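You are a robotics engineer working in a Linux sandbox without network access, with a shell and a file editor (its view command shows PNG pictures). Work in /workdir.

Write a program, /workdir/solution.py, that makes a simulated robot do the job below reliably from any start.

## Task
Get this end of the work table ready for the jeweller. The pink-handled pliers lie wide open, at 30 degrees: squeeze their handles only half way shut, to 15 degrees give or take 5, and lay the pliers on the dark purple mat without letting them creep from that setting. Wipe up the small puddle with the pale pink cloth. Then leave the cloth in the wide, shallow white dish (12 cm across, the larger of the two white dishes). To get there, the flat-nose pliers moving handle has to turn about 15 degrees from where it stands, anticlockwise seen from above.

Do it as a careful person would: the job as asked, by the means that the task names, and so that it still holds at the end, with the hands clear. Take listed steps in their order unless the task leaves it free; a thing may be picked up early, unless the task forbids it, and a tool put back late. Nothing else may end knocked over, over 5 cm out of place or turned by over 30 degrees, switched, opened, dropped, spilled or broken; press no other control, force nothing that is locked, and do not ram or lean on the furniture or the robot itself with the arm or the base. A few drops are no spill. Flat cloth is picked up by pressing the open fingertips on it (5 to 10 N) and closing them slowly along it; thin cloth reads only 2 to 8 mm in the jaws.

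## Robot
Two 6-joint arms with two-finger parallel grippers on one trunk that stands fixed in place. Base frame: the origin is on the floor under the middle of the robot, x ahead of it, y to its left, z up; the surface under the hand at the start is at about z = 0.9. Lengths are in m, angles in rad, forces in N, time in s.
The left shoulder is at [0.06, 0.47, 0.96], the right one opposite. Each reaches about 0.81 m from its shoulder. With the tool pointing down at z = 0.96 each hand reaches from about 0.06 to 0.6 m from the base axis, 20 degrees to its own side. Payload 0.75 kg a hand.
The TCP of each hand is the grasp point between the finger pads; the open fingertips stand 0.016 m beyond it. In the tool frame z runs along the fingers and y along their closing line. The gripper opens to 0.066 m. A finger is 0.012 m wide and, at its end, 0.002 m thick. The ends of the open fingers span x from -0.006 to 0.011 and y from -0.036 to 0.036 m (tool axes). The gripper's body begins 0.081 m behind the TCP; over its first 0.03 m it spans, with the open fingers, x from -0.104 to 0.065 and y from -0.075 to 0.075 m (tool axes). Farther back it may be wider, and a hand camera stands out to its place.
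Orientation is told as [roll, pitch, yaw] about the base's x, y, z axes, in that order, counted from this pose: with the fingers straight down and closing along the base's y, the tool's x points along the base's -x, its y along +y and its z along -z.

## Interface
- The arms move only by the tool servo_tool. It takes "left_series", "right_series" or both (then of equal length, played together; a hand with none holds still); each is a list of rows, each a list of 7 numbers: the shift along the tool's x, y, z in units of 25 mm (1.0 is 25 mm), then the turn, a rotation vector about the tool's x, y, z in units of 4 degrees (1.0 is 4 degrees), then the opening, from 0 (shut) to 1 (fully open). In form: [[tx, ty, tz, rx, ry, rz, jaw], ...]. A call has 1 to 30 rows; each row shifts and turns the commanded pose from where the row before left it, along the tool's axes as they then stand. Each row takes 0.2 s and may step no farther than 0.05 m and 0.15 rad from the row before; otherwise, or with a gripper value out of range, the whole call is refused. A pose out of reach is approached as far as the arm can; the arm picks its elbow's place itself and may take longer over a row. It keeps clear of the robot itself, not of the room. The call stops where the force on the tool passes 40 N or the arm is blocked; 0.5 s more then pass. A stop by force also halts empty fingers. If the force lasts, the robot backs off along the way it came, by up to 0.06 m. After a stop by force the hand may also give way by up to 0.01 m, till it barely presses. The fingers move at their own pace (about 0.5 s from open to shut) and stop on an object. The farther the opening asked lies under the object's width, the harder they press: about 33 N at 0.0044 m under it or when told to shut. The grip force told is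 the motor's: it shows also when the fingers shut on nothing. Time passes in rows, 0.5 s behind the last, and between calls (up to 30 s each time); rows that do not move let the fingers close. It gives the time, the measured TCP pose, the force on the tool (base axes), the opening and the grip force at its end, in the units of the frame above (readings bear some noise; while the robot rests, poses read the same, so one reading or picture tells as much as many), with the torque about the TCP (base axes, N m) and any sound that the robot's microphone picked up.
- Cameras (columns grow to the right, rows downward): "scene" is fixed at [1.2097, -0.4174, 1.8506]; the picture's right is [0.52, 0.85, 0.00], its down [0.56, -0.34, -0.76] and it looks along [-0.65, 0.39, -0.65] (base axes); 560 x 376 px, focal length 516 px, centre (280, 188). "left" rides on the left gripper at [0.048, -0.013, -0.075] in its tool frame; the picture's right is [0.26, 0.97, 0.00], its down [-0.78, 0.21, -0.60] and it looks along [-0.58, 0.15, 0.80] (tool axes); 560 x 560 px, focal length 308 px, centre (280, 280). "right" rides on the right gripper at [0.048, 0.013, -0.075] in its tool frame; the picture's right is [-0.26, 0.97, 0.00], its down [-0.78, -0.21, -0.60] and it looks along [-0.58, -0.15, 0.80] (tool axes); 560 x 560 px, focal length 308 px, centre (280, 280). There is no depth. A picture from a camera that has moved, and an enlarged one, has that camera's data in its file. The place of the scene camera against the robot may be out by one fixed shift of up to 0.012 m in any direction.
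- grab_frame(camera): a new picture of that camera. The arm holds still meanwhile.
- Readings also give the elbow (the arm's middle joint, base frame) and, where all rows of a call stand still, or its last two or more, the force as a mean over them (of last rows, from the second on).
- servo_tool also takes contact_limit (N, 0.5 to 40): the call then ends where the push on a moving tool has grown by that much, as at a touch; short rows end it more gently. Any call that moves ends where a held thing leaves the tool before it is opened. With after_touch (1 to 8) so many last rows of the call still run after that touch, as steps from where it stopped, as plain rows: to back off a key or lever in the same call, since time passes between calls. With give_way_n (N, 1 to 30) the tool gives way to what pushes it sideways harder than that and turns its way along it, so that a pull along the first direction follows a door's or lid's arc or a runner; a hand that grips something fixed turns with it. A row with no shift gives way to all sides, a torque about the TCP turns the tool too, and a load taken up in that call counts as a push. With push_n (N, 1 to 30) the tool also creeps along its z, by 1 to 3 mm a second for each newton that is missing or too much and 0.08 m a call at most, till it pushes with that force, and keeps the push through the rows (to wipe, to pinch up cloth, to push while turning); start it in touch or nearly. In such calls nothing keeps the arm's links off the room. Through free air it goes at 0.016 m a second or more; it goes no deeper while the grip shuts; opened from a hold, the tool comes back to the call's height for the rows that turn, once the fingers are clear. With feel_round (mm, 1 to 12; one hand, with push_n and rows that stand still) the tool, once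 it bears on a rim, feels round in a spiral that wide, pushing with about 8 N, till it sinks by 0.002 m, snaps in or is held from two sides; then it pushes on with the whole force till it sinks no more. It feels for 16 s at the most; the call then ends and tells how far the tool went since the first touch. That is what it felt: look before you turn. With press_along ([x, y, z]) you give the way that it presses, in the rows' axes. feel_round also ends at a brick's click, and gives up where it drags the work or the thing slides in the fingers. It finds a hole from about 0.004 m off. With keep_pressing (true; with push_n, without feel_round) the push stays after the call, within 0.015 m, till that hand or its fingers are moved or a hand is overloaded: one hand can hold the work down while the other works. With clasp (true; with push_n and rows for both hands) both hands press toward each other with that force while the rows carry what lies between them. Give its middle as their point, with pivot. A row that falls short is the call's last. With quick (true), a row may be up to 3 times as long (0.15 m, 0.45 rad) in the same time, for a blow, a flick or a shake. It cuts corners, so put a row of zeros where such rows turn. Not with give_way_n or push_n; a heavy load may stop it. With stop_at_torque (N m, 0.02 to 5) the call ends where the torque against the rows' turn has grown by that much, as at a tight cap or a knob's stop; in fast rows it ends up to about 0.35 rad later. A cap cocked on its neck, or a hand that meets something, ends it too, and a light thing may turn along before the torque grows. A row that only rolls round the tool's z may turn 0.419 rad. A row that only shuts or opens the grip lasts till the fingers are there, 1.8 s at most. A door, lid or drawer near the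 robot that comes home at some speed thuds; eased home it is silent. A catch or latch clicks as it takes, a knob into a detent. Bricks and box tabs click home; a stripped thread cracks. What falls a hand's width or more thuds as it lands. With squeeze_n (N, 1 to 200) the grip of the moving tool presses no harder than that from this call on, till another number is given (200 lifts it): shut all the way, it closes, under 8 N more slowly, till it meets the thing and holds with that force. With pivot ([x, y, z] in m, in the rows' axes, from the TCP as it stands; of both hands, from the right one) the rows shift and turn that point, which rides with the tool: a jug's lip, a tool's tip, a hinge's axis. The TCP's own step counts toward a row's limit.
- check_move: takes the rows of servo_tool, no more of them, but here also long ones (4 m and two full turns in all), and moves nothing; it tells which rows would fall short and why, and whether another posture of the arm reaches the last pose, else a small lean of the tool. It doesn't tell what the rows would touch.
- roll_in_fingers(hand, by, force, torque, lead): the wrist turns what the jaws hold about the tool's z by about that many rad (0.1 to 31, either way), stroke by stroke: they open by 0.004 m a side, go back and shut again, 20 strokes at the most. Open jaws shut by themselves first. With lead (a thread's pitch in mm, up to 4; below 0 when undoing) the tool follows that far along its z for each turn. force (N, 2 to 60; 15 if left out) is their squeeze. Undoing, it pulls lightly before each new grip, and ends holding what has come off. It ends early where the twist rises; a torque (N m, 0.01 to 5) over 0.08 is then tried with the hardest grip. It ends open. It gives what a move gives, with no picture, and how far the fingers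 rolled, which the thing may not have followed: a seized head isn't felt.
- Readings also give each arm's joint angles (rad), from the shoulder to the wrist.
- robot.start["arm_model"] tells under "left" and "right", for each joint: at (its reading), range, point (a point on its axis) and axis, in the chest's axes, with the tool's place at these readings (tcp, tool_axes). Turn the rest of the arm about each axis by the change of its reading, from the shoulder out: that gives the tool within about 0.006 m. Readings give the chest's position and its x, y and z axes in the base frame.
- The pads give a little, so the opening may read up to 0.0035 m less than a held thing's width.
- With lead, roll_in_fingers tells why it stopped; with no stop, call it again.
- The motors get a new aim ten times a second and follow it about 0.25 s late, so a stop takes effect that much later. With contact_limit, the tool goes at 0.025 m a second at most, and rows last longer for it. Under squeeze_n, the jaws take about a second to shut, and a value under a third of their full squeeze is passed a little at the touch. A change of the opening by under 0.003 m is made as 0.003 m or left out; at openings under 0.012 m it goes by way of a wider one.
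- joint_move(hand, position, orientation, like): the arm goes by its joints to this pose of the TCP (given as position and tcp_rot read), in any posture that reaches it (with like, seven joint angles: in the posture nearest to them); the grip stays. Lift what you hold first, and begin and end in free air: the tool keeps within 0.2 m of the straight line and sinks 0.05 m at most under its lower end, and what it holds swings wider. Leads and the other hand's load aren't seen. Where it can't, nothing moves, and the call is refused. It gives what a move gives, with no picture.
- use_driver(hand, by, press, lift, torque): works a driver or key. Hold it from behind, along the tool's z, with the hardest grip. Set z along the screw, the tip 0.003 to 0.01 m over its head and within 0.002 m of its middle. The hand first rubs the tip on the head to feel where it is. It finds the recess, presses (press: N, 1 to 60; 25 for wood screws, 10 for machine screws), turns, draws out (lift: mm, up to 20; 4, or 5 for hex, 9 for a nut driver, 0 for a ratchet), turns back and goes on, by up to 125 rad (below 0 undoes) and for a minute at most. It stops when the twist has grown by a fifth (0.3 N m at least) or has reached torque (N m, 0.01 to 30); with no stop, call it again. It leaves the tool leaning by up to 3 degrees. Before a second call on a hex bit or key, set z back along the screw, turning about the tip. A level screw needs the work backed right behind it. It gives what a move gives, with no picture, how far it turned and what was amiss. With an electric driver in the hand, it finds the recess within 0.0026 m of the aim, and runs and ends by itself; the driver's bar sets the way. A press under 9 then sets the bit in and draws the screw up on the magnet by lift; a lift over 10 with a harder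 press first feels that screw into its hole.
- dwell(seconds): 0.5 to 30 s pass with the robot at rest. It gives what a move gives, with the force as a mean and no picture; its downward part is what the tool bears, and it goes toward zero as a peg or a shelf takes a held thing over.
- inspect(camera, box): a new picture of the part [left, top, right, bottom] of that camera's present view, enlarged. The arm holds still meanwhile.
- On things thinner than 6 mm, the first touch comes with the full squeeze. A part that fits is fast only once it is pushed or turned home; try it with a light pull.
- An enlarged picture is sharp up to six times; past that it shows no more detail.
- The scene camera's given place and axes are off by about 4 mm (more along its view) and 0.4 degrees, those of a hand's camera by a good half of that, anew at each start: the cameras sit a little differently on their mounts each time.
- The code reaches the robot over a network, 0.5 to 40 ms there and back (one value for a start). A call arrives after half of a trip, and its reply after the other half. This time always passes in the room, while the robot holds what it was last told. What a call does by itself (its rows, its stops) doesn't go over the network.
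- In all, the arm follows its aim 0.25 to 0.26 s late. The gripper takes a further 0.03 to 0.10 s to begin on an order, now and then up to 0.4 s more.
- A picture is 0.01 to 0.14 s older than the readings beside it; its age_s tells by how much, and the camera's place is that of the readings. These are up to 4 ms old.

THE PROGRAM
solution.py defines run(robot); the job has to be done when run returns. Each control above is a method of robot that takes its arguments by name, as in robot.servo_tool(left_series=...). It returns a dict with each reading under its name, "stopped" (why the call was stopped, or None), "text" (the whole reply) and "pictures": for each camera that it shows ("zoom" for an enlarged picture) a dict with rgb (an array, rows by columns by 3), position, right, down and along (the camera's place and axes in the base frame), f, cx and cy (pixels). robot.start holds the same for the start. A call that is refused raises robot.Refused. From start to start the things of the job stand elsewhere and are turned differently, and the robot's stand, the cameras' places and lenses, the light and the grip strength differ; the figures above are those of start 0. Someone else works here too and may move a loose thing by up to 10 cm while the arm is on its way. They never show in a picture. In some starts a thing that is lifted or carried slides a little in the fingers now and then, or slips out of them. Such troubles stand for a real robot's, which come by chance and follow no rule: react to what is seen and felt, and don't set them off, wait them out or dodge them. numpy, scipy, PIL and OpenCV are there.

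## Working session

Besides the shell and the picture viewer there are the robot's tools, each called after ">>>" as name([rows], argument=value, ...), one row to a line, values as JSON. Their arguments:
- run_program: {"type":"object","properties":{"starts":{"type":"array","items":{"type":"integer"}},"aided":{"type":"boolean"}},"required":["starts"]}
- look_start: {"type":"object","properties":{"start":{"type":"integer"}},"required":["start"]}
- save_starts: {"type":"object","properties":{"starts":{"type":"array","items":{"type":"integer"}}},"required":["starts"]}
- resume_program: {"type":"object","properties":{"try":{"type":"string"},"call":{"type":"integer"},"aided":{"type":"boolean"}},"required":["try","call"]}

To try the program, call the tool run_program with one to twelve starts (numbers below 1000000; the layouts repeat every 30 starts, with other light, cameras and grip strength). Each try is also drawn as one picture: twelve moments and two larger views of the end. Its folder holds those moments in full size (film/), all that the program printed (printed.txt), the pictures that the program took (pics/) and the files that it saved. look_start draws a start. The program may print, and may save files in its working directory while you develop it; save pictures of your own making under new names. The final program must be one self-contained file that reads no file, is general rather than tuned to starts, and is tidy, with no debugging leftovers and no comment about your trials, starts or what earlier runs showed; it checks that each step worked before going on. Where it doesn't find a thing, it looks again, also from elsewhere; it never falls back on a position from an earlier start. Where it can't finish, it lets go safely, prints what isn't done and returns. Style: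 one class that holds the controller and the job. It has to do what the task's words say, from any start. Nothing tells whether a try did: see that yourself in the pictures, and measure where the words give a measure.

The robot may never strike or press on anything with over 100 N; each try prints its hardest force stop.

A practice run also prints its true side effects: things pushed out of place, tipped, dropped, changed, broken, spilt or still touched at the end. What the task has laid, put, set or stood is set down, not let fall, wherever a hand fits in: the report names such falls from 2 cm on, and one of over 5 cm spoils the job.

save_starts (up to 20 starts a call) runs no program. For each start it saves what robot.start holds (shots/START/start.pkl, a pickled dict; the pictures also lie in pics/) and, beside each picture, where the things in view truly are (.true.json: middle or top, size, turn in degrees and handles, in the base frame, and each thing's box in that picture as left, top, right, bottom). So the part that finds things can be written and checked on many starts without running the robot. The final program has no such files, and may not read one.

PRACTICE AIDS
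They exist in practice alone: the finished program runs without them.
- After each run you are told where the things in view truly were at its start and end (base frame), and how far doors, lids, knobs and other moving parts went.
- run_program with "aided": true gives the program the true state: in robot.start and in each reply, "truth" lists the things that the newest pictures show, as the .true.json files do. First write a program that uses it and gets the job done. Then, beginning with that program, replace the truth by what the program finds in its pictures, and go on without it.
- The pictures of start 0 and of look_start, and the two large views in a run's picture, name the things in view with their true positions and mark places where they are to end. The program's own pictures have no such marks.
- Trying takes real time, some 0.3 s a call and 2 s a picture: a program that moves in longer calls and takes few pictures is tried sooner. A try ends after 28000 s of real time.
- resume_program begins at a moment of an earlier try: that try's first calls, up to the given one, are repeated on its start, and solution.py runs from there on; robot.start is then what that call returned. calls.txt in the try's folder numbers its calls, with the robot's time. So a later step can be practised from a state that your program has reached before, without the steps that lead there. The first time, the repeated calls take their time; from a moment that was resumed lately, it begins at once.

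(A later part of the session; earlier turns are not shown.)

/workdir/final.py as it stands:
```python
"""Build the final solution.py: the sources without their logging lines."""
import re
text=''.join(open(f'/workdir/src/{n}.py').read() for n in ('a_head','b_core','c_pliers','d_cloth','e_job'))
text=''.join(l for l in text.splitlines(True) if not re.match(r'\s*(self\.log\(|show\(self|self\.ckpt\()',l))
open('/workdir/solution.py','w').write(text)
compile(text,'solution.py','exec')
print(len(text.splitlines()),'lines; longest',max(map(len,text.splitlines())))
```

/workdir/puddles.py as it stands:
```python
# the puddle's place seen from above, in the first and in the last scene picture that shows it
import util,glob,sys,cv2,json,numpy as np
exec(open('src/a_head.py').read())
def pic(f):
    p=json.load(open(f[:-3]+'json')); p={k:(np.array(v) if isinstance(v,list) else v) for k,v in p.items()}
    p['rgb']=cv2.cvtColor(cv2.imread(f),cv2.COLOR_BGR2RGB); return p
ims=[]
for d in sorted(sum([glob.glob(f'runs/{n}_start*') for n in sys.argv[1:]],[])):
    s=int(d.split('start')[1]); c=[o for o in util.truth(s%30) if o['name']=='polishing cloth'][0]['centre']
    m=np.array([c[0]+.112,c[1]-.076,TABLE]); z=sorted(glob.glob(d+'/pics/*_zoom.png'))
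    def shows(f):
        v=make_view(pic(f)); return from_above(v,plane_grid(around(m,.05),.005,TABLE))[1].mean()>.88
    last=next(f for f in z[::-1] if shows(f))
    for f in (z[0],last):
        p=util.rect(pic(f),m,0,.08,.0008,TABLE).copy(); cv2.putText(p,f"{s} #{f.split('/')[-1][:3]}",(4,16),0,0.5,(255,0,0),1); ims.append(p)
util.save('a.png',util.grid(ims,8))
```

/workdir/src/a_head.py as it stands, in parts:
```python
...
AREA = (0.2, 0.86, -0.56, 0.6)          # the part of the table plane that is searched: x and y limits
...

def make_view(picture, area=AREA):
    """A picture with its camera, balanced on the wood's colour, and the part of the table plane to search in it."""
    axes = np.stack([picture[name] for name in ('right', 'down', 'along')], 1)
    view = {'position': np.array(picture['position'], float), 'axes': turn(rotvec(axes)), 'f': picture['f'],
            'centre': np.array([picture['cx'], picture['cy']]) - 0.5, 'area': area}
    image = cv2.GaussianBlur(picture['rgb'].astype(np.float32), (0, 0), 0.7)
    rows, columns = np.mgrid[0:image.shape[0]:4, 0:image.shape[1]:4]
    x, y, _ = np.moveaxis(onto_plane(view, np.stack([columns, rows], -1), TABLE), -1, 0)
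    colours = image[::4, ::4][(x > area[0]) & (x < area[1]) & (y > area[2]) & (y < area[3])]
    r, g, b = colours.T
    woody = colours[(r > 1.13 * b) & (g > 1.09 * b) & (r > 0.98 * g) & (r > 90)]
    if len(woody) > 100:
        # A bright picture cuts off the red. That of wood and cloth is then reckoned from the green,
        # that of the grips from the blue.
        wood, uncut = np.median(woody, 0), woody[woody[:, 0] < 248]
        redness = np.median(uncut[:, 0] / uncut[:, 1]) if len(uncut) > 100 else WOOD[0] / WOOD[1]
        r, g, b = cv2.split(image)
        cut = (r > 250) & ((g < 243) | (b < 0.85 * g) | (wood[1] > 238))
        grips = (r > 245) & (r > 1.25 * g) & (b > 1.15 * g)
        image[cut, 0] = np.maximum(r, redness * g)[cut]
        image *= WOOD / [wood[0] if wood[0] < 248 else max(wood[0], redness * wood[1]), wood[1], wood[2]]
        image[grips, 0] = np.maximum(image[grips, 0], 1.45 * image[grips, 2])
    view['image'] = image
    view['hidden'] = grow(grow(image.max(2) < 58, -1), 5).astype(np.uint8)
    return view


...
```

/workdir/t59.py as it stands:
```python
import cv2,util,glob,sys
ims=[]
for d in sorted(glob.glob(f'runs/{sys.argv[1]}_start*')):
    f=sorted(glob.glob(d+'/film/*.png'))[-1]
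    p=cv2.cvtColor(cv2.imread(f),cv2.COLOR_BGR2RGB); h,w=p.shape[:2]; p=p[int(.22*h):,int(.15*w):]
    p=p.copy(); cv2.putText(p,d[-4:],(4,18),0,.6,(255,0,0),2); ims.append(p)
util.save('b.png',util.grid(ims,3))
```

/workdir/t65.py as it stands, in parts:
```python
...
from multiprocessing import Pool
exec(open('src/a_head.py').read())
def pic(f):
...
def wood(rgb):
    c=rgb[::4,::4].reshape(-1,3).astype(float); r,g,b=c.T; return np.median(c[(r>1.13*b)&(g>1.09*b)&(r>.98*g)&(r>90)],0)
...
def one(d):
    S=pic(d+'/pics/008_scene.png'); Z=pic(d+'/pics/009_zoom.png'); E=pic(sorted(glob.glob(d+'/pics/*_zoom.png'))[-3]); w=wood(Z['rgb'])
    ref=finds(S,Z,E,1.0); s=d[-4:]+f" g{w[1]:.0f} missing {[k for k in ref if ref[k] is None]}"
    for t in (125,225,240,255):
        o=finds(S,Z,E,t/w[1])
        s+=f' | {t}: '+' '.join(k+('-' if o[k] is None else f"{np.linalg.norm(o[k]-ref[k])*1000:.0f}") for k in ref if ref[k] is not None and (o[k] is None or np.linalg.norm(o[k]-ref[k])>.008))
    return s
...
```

```bash
cd /workdir && cat src/b_core.py src/e_job.py
```

```text
class Job:
    """The controller and the job."""

    def __init__(self, robot):
        self.robot = robot
        self.state = dict(robot.start)
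        self.command = {hand: self.reading(hand) for hand in HANDS}
        self.jaw = {hand: min(OPENING, self.state[hand + '_gripper_width']) for hand in HANDS}
        self.error = {hand: (np.eye(3), np.zeros(3)) for hand in HANDS}     # true pose against the reading
        self.located = set()
        self.mount = {}
        self.grips = 0
        self.fold = 0.0
        self.area = AREA
        self.map = [make_view(robot.start['pictures']['scene'])]
        self.obstacles = np.zeros((0, 4))
        self.pliers = self.mat = self.cloth = self.puddle = self.dish = self.room = None
        self.shoulder, self.links = {}, {}
        for hand in HANDS:
            model = robot.start['arm_model'][hand]
            points = np.array([model['point'][1], model['point'][3], model['point'][5], model['tcp']])
            self.shoulder[hand] = np.array(self.state['chest position']) + points[0]
            self.links[hand] = np.linalg.norm(np.diff(points, axis=0), axis=1)
        self.rest = {hand: self.resting_pose(hand) for hand in HANDS}

    # ---- readings and motion

    def note(self, reply):
        self.state.update(reply)
        return reply

    def reading(self, hand):
        return (np.array(self.state[hand + '_position']),
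                Rotation.from_euler('xyz', self.state[hand + '_tcp_rot']).as_matrix() @ DOWN)

    def width(self, hand):
        return self.state[hand + '_gripper_width']

    def pose(self, hand):
        """Where the hand truly is, in the map's frame."""
        (position, axes), (rotation, shift) = self.reading(hand), self.error[hand]
        return position + shift, rotation @ axes

    def for_motors(self, hand, position, axes):
        rotation, shift = self.error[hand]
        return position - shift, rotation.T @ axes

    def outward(self, hand, position):
        return bearing(position - self.shoulder[hand])

    def between(self, hand, start, end, step):
        """Poses on a straight way whose turn stays within the wrist's range."""
        swings, yaws = [], []
        for position, axes in (start, end):
            swing, yaw = swing_and_yaw(axes)
            outward = self.outward(hand, position - self.links[hand][2] * axes[:, 2])
            swings.append(swing)
            yaws.append(outward + wrap(yaw - outward))
        angle = abs(yaws[1] - yaws[0]) + np.linalg.norm(swings[1] - swings[0])
        count = int(max(1, np.ceil(np.linalg.norm(end[0] - start[0]) / step), np.ceil(angle / min(0.14, 5 * step))))
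        return [(start[0] + (end[0] - start[0]) * t,
                 turn(swings[0] + (swings[1] - swings[0]) * t) @ turn((yaws[0] + (yaws[1] - yaws[0]) * t) * UP) @ DOWN)
                for t in np.arange(1, count + 1) / count]

    def play(self, hand, poses, jaws=None, **options):
        """Command these poses (as the motors count them), one row each or as few as a row's limits allow;
        gives why it stopped, if it did."""
        pending = list(zip(poses, [self.jaw[hand]] * len(poses) if jaws is None else jaws))
        while pending:
            rows = []
            while pending and len(rows) < 30:
                (position, axes), self.jaw[hand] = pending[0]
                last, last_axes = self.command[hand]
                shift, rotation = position - last, rotvec(last_axes.T @ axes)
                excess = max(np.linalg.norm(shift) / 0.048, np.linalg.norm(rotation) / 0.145)
                if excess > 1:
                    shift, rotation = shift / excess, rotation / excess
                else:
                    pending.pop(0)
                rows.append([*(last_axes.T @ shift / 0.025).tolist(), *(np.degrees(rotation) / 4).tolist(),
                             float(np.clip(self.jaw[hand] / OPENING, 0, 1))])
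                self.command[hand] = last + shift, last_axes @ turn(rotation)
            stopped = self.note(self.robot.servo_tool(**{hand + '_series': rows}, **options))['stopped']
            astray = np.linalg.norm(self.command[hand][0] - self.reading(hand)[0]) > 0.03
            if stopped or astray or 'push_n' in options:
                self.command[hand] = self.reading(hand)
            if stopped:
                return stopped
        return None

    def go(self, hand, position, axes, step=0.03, **options):
        return self.play(hand, self.between(hand, self.command[hand], self.for_motors(hand, position, axes), step),
                         **options)

    def nudge(self, hand, shift, rotation=np.eye(3), step=0.02, **options):
        """Move the command by so much, whatever the arm's lag."""
        position, axes = self.command[hand]
        return self.play(hand, self.between(hand, (position, axes), (position + shift, rotation @ axes), step),
                         **options)

    def settle(self, hand, position, axes, within=0.0015):
        """Work off what the soft joints leave of a move."""
        for _ in range(4):
            now, now_axes = self.pose(hand)
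            shift, rotation = position - now, rotvec(axes @ now_axes.T)
            if np.linalg.norm(shift * [1, 1, 0.25]) < within and np.linalg.norm(rotation) < 10 * within:
                return
            self.nudge(hand, shift * [0.9, 0.9, 0.7], turn(0.8 * rotation))

    def sink(self, hand, position, axes):
        """Come down to a pose in short steps, each of which also works off the drift from the joints' friction."""
        for _ in range(14):
            now, now_axes = self.pose(hand)
            shift = position - now
            blocked = self.command[hand][0][2] < self.reading(hand)[0][2] - 0.012
            self.log('   sink', shift * 1000, round((self.command[hand][0][2] - self.reading(hand)[0][2]) * 1000, 1))
            if shift[2] > -0.002 or blocked:
                return
            drop = 0.001 if np.linalg.norm(shift[:2]) > 0.004 else min(0.004, -shift[2])
            self.nudge(hand, at_height(0.9 * shift, -drop), turn(0.8 * rotvec(axes @ now_axes.T)))

    def set_jaw(self, hand, opening, rows=1, **options):
        jaws = list(np.linspace(self.jaw[hand], opening, rows + 1)[1:])
        return self.play(hand, [self.command[hand]] * rows, jaws, **options)

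    def ease_jaw(self, hand, opening):
        """Move the fingers in the shortest steps they can make, so that they push a light thing but don't kick it."""
        steps = max(1, int(abs(opening - self.jaw[hand]) / JAW_STEP))
        jaws = list(np.repeat(np.linspace(self.jaw[hand], opening, steps + 1)[1:], 3))
        return self.play(hand, [self.command[hand]] * len(jaws), jaws)

    def glide(self, hand, position, axes):
        """Go to a pose at the same height and lean in short stretches, making up after each for the joints' sag."""
        start, goal = self.reading(hand), self.for_motors(hand, position, axes)
        way = self.between(hand, start, goal, 0.011)
        turns = np.unwrap([swing_and_yaw(a)[1] for _, a in [start] + way])
        poses = [(p, self.error[hand][0].T @ turn((t - turns[-1]) * UP) @ axes) for (p, _), t in zip(way, turns[1:])]
        for first in range(0, len(poses), 4):
            lag = self.command[hand][0][2] - self.reading(hand)[0][2]
            stopped = self.play(hand, [(p + np.clip(lag, 0.008, 0.025) * UP, a) for p, a in poses[first:first + 4]])
            show(self, hand, 'glide')
            if stopped:
                return stopped
        return None

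    def pushing(self, hand, force):
        """The options of a move during which the hand bears straight down with this force."""
        return {'push_n': force, 'press_along': (self.command[hand][1].T @ -UP).tolist()}

    def slide(self, hand, points, force, step=0.008):
        """Draw the fingertips over the table through these points, bearing down on it."""
        position, axes = self.pose(hand)
        way = np.vstack([position + TIP * axes[:, 2], *points]) * [1, 1, 0]
        shifts = [p - way[0] for a, b in zip(way, way[1:])
                  for p in np.linspace(a, b, 2 + int(np.linalg.norm(b - a) / step))[1:]]
        for part in np.array_split(np.diff([np.zeros(3)] + shifts, axis=0), len(shifts) // 30 + 1):
            position, axes = self.command[hand]
            if self.play(hand, [(position + shift, axes) for shift in np.cumsum(part, 0)], **self.pushing(hand, force)):
                return False
        return True

    # ---- planning

    def arm_balls(self, hand, position, axes):
        """Balls that hold the arm at a pose (as the motors count it), its stretch, and the wrist's bend and twist."""
        upper, fore, tool = self.links[hand]
        shoulder, wrist = self.shoulder[hand], position - tool * axes[:, 2]
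        stretch = np.linalg.norm(wrist - shoulder)
        along = (wrist - shoulder) / stretch
        foot = (upper ** 2 - fore ** 2 + stretch ** 2) / (2 * stretch)
        elbow = shoulder + foot * along + np.sqrt(max(upper ** 2 - foot ** 2, 0)) * unit(UP - along * along[2])
        forearm = unit(wrist - elbow)
        hinge = np.cross(forearm, axes[:, 2])
        links = np.vstack([np.linspace(shoulder, elbow, 5), np.linspace(elbow, wrist, 8)])
        balls = np.vstack([np.c_[links, np.full(len(links), 0.045)],
                           np.c_[position + HAND_BALLS[:, :3] @ axes.T, HAND_BALLS[:, 3]]])
        bend = np.arccos(np.clip(forearm @ axes[:, 2], -1, 1))
        return balls, stretch, bend, np.arctan2(hinge @ axes[:, 0], hinge @ axes[:, 1])

    def clearance(self, hand, balls):
        """The gap between an arm and the tall things on the table."""
        if not len(self.obstacles):
            return 1.0
        gaps = np.linalg.norm(balls[:, None, :3] + self.error[hand][1] - self.obstacles[:, :3], axis=2)
        return float((gaps - balls[:, 3:] - self.obstacles[:, 3]).min())

    def strain(self, hand, position, axes):
        """How awkward a true pose is for an arm; infinite where it can't or mustn't go."""
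        position, axes = self.for_motors(hand, position, axes)
        balls, stretch, bend, twist = self.arm_balls(hand, position, axes)
        gap = self.clearance(hand, balls)
        yaw = wrap(swing_and_yaw(axes)[1] - self.outward(hand, balls[12, :3]))
        if (not 0.2 < stretch <= STRETCH or not 0.35 < bend < 2.1 or max(abs(twist), abs(yaw)) > 2.95 or gap < 0.02
                or (balls[13:, 2] - balls[13:, 3]).min() < TABLE + 0.012):
            return np.inf
        return 12 * max(0.0, stretch - 0.565) + 12 * max(0.0, 0.06 - gap) + max(0.0, abs(twist) - 2.8)

    def within_reach(self, hand, position, axes):
        """The position, drawn toward the shoulder as far as the arm's length asks."""
        inward = -heading(self.outward(hand, position))
        for _ in range(60):
            if self.arm_balls(hand, *self.for_motors(hand, position, axes))[1] <= STRETCH - 0.003:
                break
            position = position + 0.003 * inward
        return position

    def stance(self, hand, points, grip=TIP * UP, most=40, yaw=None):
        """The cost and the tool axes with which a point of the tool gets to all these points most easily."""
        outward = self.outward(hand, np.mean(points, 0))
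        best = np.inf, None
        for lean in np.radians(np.arange(0, most + 1, 4)):
            for side in np.radians([0, 15, -15, 30, -30, 45, -45, 65, -65]):
                for twist in ([0] if yaw is None else [0, 0.25, -0.25]):
                    cost = lean + 0.1 * abs(side) + abs(twist)
                    axes = aim(outward + side if yaw is None else yaw + twist, lean, outward + side)
                    for point in points:
                        if cost < best[0]:
                            cost += self.strain(hand, point - axes @ grip, axes) / len(points)
                    if cost < best[0]:
                        best = cost, axes
        return best

    def tucked(self, hand, outward, height=0.2):
        return at_height(self.shoulder[hand] + 0.22 * heading(outward), TABLE + height), aim(outward)

    def waypoints(self, hand, ends):
        """Poses in free air from which a way between these two ends may be made up."""
        poses = []
        for position, axes in ends:
            outward = self.outward(hand, position - self.links[hand][2] * axes[:, 2])
            raised = at_height(position, max(position[2], TABLE + 0.1))
            poses += [(self.within_reach(hand, raised + 0.06 * heading(outward + side), axes), axes)
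                      for side in np.radians([90, -90, 135, -135, 180])]
            poses += [(at_height(self.shoulder[hand] + reach * heading(angle), TABLE + 0.18), aim(angle))
                      for reach in (0.22, 0.34, 0.46) for angle in (outward, outward - 0.25, outward + 0.25)]
        return poses

    def travel(self, hand, position, axes, step=0.035):
        """Go to a pose over the table, with the other arm out of the way."""
        self.park(other(hand))
        return self.route(hand, position, axes, step)

    def route(self, hand, position, axes, step=0.035):
        """Go to a pose in free air by a short way that passes no tall thing; a load stays over the table if it can."""
        def gap(pose):
            return self.clearance(hand, self.arm_balls(hand, *pose)[0])

        def length(a, b):
            astray = not self.holds_nothing(hand) and b[0][0] < self.area[0] + 0.07
            return np.linalg.norm(b[0] - a[0]) + 0.1 * np.linalg.norm(rotvec(b[1] @ a[1].T)) + 0.03 + 0.5 * astray

        ends = [self.command[hand], self.for_motors(hand, position, axes)]
        for wanted in (0.04, 0.025, 0.012):
            allowed = min(wanted, gap(ends[0]) - 0.003, gap(ends[1]) - 0.003)
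            queue, stops, reached = [(0.0, 0.0, [0, 1])], ends[:], set()
            while queue:
                _, gone, way = heapq.heappop(queue)
                if way[-1] in reached:
                    continue
                if all(gap(pose) >= allowed for pose in self.between(hand, stops[way[-2]], stops[way[-1]], 0.02)):
                    if way[-1] == 1:
                        self.log('travel', hand, way, wanted, round(allowed, 3))
                        return self.play(hand, [pose for a, b in zip(way, way[1:])
                                                for pose in self.between(hand, stops[a], stops[b], step)])
                    reached.add(way[-1])
                elif len(stops) == 2:
                    stops += [pose for pose in self.waypoints(hand, ends) if gap(pose) > allowed]
                    way = [0]
                else:
                    continue
                for index in range(1, len(stops)):
                    farther = gone + length(stops[way[-1]], stops[index])
                    remaining = length(stops[index], ends[1]) * (index > 1)
                    heapq.heappush(queue, (farther + remaining, farther, way + [index]))
        raise RuntimeError(f'there is no clear way for the {hand} hand')

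    def holds_nothing(self, hand):
        return self.jaw[hand] > 0 or self.width(hand) < 0.0008

    def resting_pose(self, hand):
        """The drawn-in pose in which an arm hides least of the table from the scene camera."""
        camera = self.map[0]['position']
        rays = unit(plane_grid((0.3, 0.7, -0.35, 0.45), 0.04, TABLE).reshape(-1, 3) - camera)
        options = []
        for away in np.radians([10, 25, 40, 55, -5]):
            pose = self.tucked(hand, away * np.sign(self.shoulder[hand][1]))
            balls = self.arm_balls(hand, *pose)[0]
            gaps = np.linalg.norm(np.cross(balls[:, None, :3] - camera, rays), axis=2)
            options.append(((gaps < balls[:, 3:] + 0.01).any(0).sum(), pose))
        return min(options, key=lambda option: option[0])[1]

    def park(self, hand):
        position, axes = self.rest[hand]
        if np.linalg.norm(self.command[hand][0] - position) > 0.03:
            self.rise(hand, 0.08)
            if not len(self.obstacles):
                self.play(hand, self.between(hand, self.command[hand],
                                             self.tucked(hand, self.outward(hand, self.command[hand][0])), 0.035))
            rotation, shift = self.error[hand]
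            self.route(hand, position + shift, rotation @ axes)

    def rise(self, hand, height):
        """Draw the hand up till its TCP is about so high over the table."""
        position, axes = self.pose(hand)
        if position[2] < TABLE + height - 0.01:
            goal = at_height(position, TABLE + height + 0.01)
            self.go(hand, self.within_reach(hand, goal, axes), axes, step=0.015)

    def touch_down(self, hand, surface, force=3.0):
        """Let the hand sink till it bears on a surface at this height; tells whether it got there."""
        for _ in range(5):
            position, axes = self.pose(hand)
            gap = position[2] + TIP * axes[2, 2] - surface
            self.play(hand, [self.command[hand]] * int(np.clip(3 + gap / 0.0013, 4, 30)), **self.pushing(hand, force))
            sunk = position[2] - self.pose(hand)[0][2]
            self.log('touch: gap', round(gap * 1000, 1), 'sunk', round(sunk * 1000, 1), self.state[hand + '_ft_force'])
            if sunk < 0.0008 and gap < 0.02 or gap - sunk < -0.018:
                break
        return -0.018 < gap - sunk < 0.006

    # ---- pictures

    def scene_view(self, point=None, reach=0.1):
        """A new picture from the scene camera, enlarged round a point if one is given."""
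        if point is None:
            return make_view(self.note(self.robot.grab_frame(camera='scene'))['pictures']['scene'], self.area)
        whole = self.map[0]
        corners = project(whole, [point + [a * reach, b * reach, 0] for a in (-1, 1) for b in (-1, 1)])[0]
        size = np.array(whole['image'].shape[1::-1])
        low = np.clip(corners.min(0), 0, size - 40)
        high = np.clip(corners.max(0), low + 40, size)
        reply = self.note(self.robot.inspect(camera='scene', box=[int(v) for v in (*low, *high)]))
        return make_view(reply['pictures']['zoom'], self.area)

    def hand_view(self, hand):
        """A new picture from a hand's camera, posed by the readings and the known errors."""
        view = make_view(self.note(self.robot.grab_frame(camera=hand))['pictures'][hand], self.area)
        position, axes = self.reading(hand)
        view.update(position=axes.T @ (view['position'] - position), axes=axes.T @ view['axes'])
        if hand not in self.mount and self.width(hand) > 0.04:
            shift = mount_error(view, self.width(hand))
            if shift is not None:
                self.mount[hand] = shift
        position, axes = self.pose(hand)
        return dict(view, position=position + axes @ (view['position'] + self.mount.get(hand, 0.0)),
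                    axes=axes @ view['axes'])

    def correct(self, hand, view, better):
        """Take the better pose of a hand's camera as a measure of that hand's error."""
        position, axes = self.pose(hand)
        rotation = better['axes'] @ view['axes'].T
        read_position, read_axes = self.reading(hand)
        self.error[hand] = (turn(rotvec(rotation @ axes @ read_axes.T)),
                            better['position'] + rotation @ (position - view['position']) - read_position)

    def look(self, hand):
        """A hand's picture, matched to the map where that gives a sure and plausible match."""
        view = self.hand_view(hand)
        height = view['position'][2] - TABLE
        ahead = onto_plane(view, view['centre'] * [1, 0.7], TABLE)
        self.map[2:] = self.map[2:][-2:] + [self.scene_view(at_height(ahead, TABLE), min(0.04 + height, 0.25))]
        better, likeness = match_to_map(view, self.map, 0.024 if hand in self.located else 0.056,
                                        self.cloth is not None and self.cloth['height'] > 0.02)
        before = self.error[hand]
        self.correct(hand, view, better)
        rotation, shift = self.error[hand]
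        sure = likeness > 0.56 and np.linalg.norm(rotvec(rotation)) < 0.22 and (abs(shift) < [0.045, 0.045, 0.02]).all()
        if hand in self.located and likeness < 0.7:
            sure &= np.linalg.norm(rotvec(rotation @ before[0].T)) < 0.08 and np.linalg.norm(shift - before[1]) < 0.018
        self.log('look', hand, round(likeness, 2), sure, 'error', np.degrees(rotvec(rotation)), shift * 1000)
        if not sure:
            self.error[hand] = before
            return view
        self.located.add(hand)
        return better

    def viewpoint(self, hand, point, distance, yaw=None):
        """A pose, at about this yaw if one is given, whose camera sees a point over and between the fingertips."""
        for farther in (0.0, 0.05, 0.12):
            sight = np.array([0.035 - 0.4 * (distance + farther), 0, distance + farther])
            axes = self.stance(hand, [point], sight, 48, yaw)[1]
            if axes is not None:
                return point - axes @ sight, axes
        raise RuntimeError(f'the {hand} hand cannot get a view of {np.round(point[:2], 2)}')

    def nearer_hand(self, point):
        return min(HANDS, key=lambda hand: np.linalg.norm(point[:3] - self.shoulder[hand]))

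    def views(self, near):
        """Ever more pictures: from the scene camera, then with the arms out of its way, then from the hands."""
        for moved in ((), HANDS):
            for hand in moved:
                self.park(hand)
            if near is not None:
                yield self.scene_view(at_height(near, TABLE), 0.17)
            yield self.scene_view()
        points = [[x, y, TABLE] for x in (0.4, 0.56) for y in (-0.28, -0.1, 0.08, 0.26)]
        for point in np.array(points if near is None else [at_height(near, TABLE)] + points):
            hand = self.nearer_hand(point)
            self.rise(hand, 0.08)
            self.set_jaw(hand, OPENING)
            self.travel(hand, *self.viewpoint(hand, point, 0.2))
            yield self.look(hand)

    def seek(self, name, finder, near=None):
        """Look for a thing, with both hands free, till the finder has it."""
        for view in self.views(near):
            found = finder(view)
            if found is not None:
                return found
        raise RuntimeError(f'the {name} cannot be found')


    # ---- the job

    def survey(self):
        """Draw the arms in, map the table and find the press, which the arms have to keep clear of."""
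        self.area = find_table(self.map[0])
        for hand in HANDS:
            self.park(hand)
            self.set_jaw(hand, OPENING)
        self.map = [self.scene_view()]
        self.map.append(self.scene_view(MIDDLE, 0.26))
        self.puddle = find_puddle(self.map[1])
        press = find_press(self.map[0])
        for outward in (-0.9, -0.4, -0.1, -0.6):
            if press is None:
                self.travel('left', self.tucked('left', outward, 0.24)[0], aim(outward, 0.2, outward))
                press = find_press(self.look('left'))
        if press is None:
            raise RuntimeError('the press, which stands in the way of the left arm, cannot be found')
        self.obstacles = np.vstack([np.linspace(*rod, 10) for rod in PRESS_RODS]) + np.r_[press, 0]
        self.log('press', press * 1000)
        self.park('left')

    def survey_again(self):
        """With the pliers out of the way, map the table anew and find the puddle, the dish and room for the cloth."""
        for hand in HANDS:
            self.park(hand)
        self.map[1:] = [self.scene_view(MIDDLE, 0.26)]
        self.room = find_room(self.scene_view(), list(self.shoulder.values()))
        puddle = find_puddle(self.map[1])
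        if puddle is not None:
            self.puddle = puddle
        elif self.puddle is None:
            self.puddle = self.seek('puddle', find_puddle)
        self.dish = self.seek('dish', find_dish)
        self.log('puddle', self.puddle.mean(0) * 1000, len(self.puddle) * 0.04, 'dish', self.dish * 1000, 'room', self.room * 1000)

    def let_go(self):
        """Set down what a hand holds and draw the hands up."""
        for hand in HANDS:
            if not self.holds_nothing(hand):
                self.touch_down(hand, TABLE)
                self.ease_jaw(hand, 0.031)
            self.rise(hand, 0.15)

    def work(self):
        """Take the steps in their order, each of which checks its result, and tell what is left undone."""
        steps = [(self.tend_pliers, 'laying the pliers half shut on the mat'),
                 (self.dry_table, 'wiping up the puddle'),
                 (self.stow_cloth, 'leaving the cloth in the dish'),
                 (self.check_pliers, 'making sure that the pliers still lie half shut on the mat')]
        try:
            self.survey()
            while steps:
                self.ckpt(steps[0][0].__name__)
                steps[0][0]()
                steps.pop(0)
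            for hand in HANDS:
                self.park(hand)
        except Exception as trouble:
            self.log(__import__('traceback').format_exc())
            print(f'Stopped: {trouble}. Not done: {"; ".join(name for _, name in steps) or "drawing the arms in"}.')
            self.let_go()
        else:
            print('Done: the pliers lie half shut on the mat, the table is dry and the cloth is in the dish.')


def run(robot):
    Job(robot).work()
```

```bash
cd /workdir && cp src/a_head.py src/a_head_prev.py.bak && python3 - <<'E'
p='src/a_head.py'; t=open(p).read()
t=t.replace('''def make_view(picture, area=AREA):
    """A picture with its camera, balanced on the wood's colour, and the part of the table plane to search in it."""''','''def make_view(picture, area=AREA, glare=np.inf):
    """A picture with its camera, balanced on the wood's colour, and the part of the table plane to search in it.
    Where the wood is brighter than the glare, what is burnt out to white is taken for cloth."""''')
t=t.replace("(wood[1] > 238))","(wood[1] > glare))")
open(p,'w').write(t)
p='src/b_core.py'; t=open(p).read()
t=t.replace("['pictures'][hand], self.area)","['pictures'][hand], self.area, glare=238)")
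open(p,'w').write(t)
E
grep -n "make_view" src/*.py; sed -i 's/for t in (125,225,240,255)/for t in (125,232,240,248)/' t65.py && time python3 t65.py
```

```text
src/a_head.py:228:def make_view(picture, area=AREA, glare=np.inf):
src/b_core.py:17:        self.map = [make_view(robot.start['pictures']['scene'])]
src/b_core.py:328:            return make_view(self.note(self.robot.grab_frame(camera='scene'))['pictures']['scene'], self.area)
src/b_core.py:335:        return make_view(reply['pictures']['zoom'], self.area)
src/b_core.py:339:        view = make_view(self.note(self.robot.grab_frame(camera=hand))['pictures'][hand], self.area, glare=238)
1040 g207 missing [] | 125:  | 232:  | 240:  | 248: 
1041 g216 missing [] | 125:  | 232:  | 240: pud- | 248: pud-
1042 g174 missing [] | 125:  | 232:  | 240:  | 248: 
1043 g206 missing ['pud', 'in'] | 125:  | 232:  | 240:  | 248: 
1044 g183 missing [] | 125:  | 232: pud11 | 240: pud16 | 248: pud-
1045 g206 missing [] | 125:  | 232: pud- | 240: pud- | 248: pud-
1046 g185 missing [] | 125:  | 232: pud- | 240: pud- cloth11 in- | 248: pud- cloth94 in-
1047 g198 missing [] | 125:  | 232:  | 240:  | 248: pud- cloth102
1048 g177 missing [] | 125:  | 232:  | 240:  | 248: cloth-
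1049 g202 missing ['dish', 'in'] | 125:  | 232:  | 240:  | 248: pud-
1050 g182 missing ['pud'] | 125:  | 232:  | 240: mat- | 248: mat-
1051 g208 missing [] | 125:  | 232:  | 240:  | 248: pud-
1052 g192 missing [] | 125:  | 232:  | 240:  | 248: 
1054 g215 missing [] | 125:  | 232:  | 240:  | 248: 
1055 g205 missing [] | 125:  | 232:  | 240:  | 248: pud-
1056 g201 missing ['dish', 'in'] | 125:  | 232: pud- | 240: pud- | 248: pud-
1057 g193 missing ['pud'] | 125:  | 232:  | 240:  | 248: cloth16
1058 g185 missing [] | 125:  | 232: pud- | 240: pud- | 248: pud-
1059 g209 missing ['dish', 'in'] | 125:  | 232:  | 240:  | 248: pud-
real	2m3.637s
user	3m43.592s
sys	0m7.771s
```

```bash
cd /workdir && python3 final.py && cp solution.py solution_046.py && grep -n -i -E "log\(|show\(|ckpt|trial|start [0-9]|open\(" solution.py | grep -v "np.log"; python3 -m pyflakes solution.py 2>/dev/null
```

```text
1543 lines; longest 120
```

>>> run_program(starts=[1053,58])

```text
start 1053: the program ran to its end; ended at 269 s after 179 calls; force stops 0; side effects: none; picture: runs/046_start1053/film.png
truly, at the start (base frame, m): flat-nose pliers moving handle middle [0.529, -0.133, 0.905], turned to 30.0 degrees (shut 0.0, open 30.0); flat-nose pliers middle [0.495, -0.156, 0.905], turned -62.0 degrees; bead mat top [0.325, -0.293, 0.904], turned 174.0 degrees; polishing cloth middle [0.388, 0.006, 0.901], its own corners [[0.461, 0.085, 0.902], [0.314, 0.079, 0.902], [0.316, -0.068, 0.901], [0.463, -0.061, 0.901]], 100% lying open; drip dish top [0.581, 0.148, 0.904], turned 158.0 degrees; plain ring middle [0.42, 0.13, 0.903], turned 180.0 degrees; bead mat middle [0.325, -0.293, 0.902], turned 174.0 degrees; plain ring middle [0.47, 0.13, 0.903], turned 180.0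 degrees; ring reducing press ram middle [0.47, 0.31, 1.037], slid to -0.0 (shut 0.0, open 0.046); ring reducing press lever middle [0.5, 0.284, 1.203], turned to -0.0 degrees (shut 0.0, open 65.0); drip dish middle [0.581, 0.148, 0.911], turned 158.0 degrees; glass bead middle [0.622, 0.322, 0.909], turned 171.0 degrees
truly, at the end (base frame, m): flat-nose pliers moving handle middle [0.313, -0.274, 0.909], turned to 14.4 degrees (shut 0.0, open 30.0); flat-nose pliers middle [0.326, -0.306, 0.909], turned 1.0 degrees; bead mat top [0.325, -0.292, 0.904], turned 174.0 degrees; polishing cloth middle [0.583, 0.142, 0.921], its own corners [[0.609, 0.181, 0.908], [0.55, 0.127, 0.909], [0.546, 0.118, 0.905], [0.588, 0.137, 0.917]], 27% lying open; ring reducing press ram middle [0.47, 0.31, 1.037], slid to -0.0 (shut 0.0, open 0.046); bead mat middle [0.325, -0.292, 0.902], turned 174.0 degrees; ring reducing press lever middle [0.5, 0.284, 1.203], turned to -0.0 degrees (shut 0.0, open 65.0); bead sorting tray middle [0.605, 0.38, 0.91], turned 180.0 degrees
truly, parts that move: flat-nose pliers moving handle turns from 0 (shut) to 30 (open) degrees: 30 at the start, 13.5 to 30 on the way, 14.4 at the end; ring reducing press ram slides from 0 (shut) to 46 (open) mm: -0 at the start, -0 to -0 on the way, -0 at the end; ring reducing press lever turns from 0 (shut) to 65 (open) degrees: -0 at the start, -0 to -0 on the way, -0 at the end; composing table clasps drawer slides from 0 (shut) to 668 (open) mm: 0 at the start, 0 to 0 on the way, 0 at the end
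Done: the pliers lie half shut on the mat, the table is dry and the cloth is in the dish.

start 58: the program ran to its end; ended at 372 s after 256 calls; force stops 0; side effects: none; picture: runs/046_start58/film.png
truly, at the start (base frame, m): flat-nose pliers moving handle middle [0.509, -0.145, 0.905], turned to 30.0 degrees (shut 0.0, open 30.0); flat-nose pliers middle [0.47, -0.16, 0.905], turned -76.0 degrees; bead mat top [0.319, -0.212, 0.904], turned 42.0 degrees; polishing cloth middle [0.388, 0.006, 0.901], its own corners [[0.461, 0.085, 0.902], [0.314, 0.079, 0.902], [0.316, -0.068, 0.901], [0.463, -0.061, 0.901]], 100% lying open; drip dish top [0.611, 0.171, 0.904], turned -35.0 degrees; bead mat middle [0.319, -0.212, 0.902], turned 42.0 degrees; plain ring middle [0.42, 0.13, 0.903], turned 180.0 degrees; plain ring middle [0.47, 0.13, 0.903], turned 180.0 degrees; ring reducing press ram middle [0.47, 0.31, 1.037], slid to -0.0 (shut 0.0, open 0.046); ring reducing press lever middle [0.5, 0.284, 1.203], turned to -0.0 degrees (shut 0.0, open 65.0); drip dish middle [0.611, 0.171, 0.911], turned -35.0 degrees; glass bead middle [0.571, 0.323, 0.909], turned 161.0 degrees; glass bead middle [0.57, 0.339, 0.909], turned -178.0 degrees; glass bead middle [0.589, 0.321, 0.909], turned 176.0 degrees; glass bead middle [0.59, 0.338, 0.909], turned 156.0 degrees; glass bead middle [0.571, 0.363, 0.909], turned 157.0 degrees
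truly, at the end (base frame, m): flat-nose pliers moving handle middle [0.341, -0.213, 0.909], turned to 17.0 degrees (shut 0.0, open 30.0); flat-nose pliers middle [0.307, -0.199, 0.909], turned -130.0 degrees; bead mat top [0.316, -0.212, 0.904], turned 42.0 degrees; polishing cloth middle [0.613, 0.171, 0.916], its own corners [[0.634, 0.184, 0.905], [0.585, 0.163, 0.908], [0.597, 0.124, 0.905], [0.601, 0.164, 0.918]], 24% lying open; drip dish top [0.611, 0.171, 0.904], turned -35.0 degrees; ring reducing press ram middle [0.47, 0.31, 1.037], slid to -0.0 (shut 0.0, open 0.046); ring reducing press lever middle [0.5, 0.284, 1.203], turned to -0.0 degrees (shut 0.0, open 65.0); glass bead middle [0.57, 0.455, 0.909], turned -175.0 degrees; bead mat middle [0.316, -0.212, 0.902], turned 42.0 degrees; glass bead middle [0.571, 0.438, 0.909], turned 175.0 degrees; glass bead middle [0.57, 0.421, 0.909], turned -161.0 degrees; glass bead middle [0.57, 0.396, 0.909], turned -177.0 degrees; glass bead middle [0.589, 0.454, 0.909], turned 163.0 degrees; glass bead middle [0.59, 0.437, 0.909], turned 166.0 degrees; glass bead middle [0.571, 0.38, 0.909], turned -161.0 degrees; glass bead middle [0.589, 0.421, 0.909], turned -163.0 degrees
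truly, parts that move: flat-nose pliers moving handle turns from 0 (shut) to 30 (open) degrees: 30 at the start, 11.6 to 30 on the way, 17 at the end; ring reducing press ram slides from 0 (shut) to 46 (open) mm: -0 at the start, -0 to -0 on the way, -0 at the end; ring reducing press lever turns from 0 (shut) to 65 (open) degrees: -0 at the start, -0 to -0 on the way, -0 at the end
Done: the pliers lie half shut on the mat, the table is dry and the cloth is in the dish.
```

```bash
cd /workdir && cmp solution.py solution_046.py && ls runs | tail -4 && python3 puddles.py 046 && python3 t59.py 046
```

```text
045_start1058
045_start1059
046_start1053
046_start58
```

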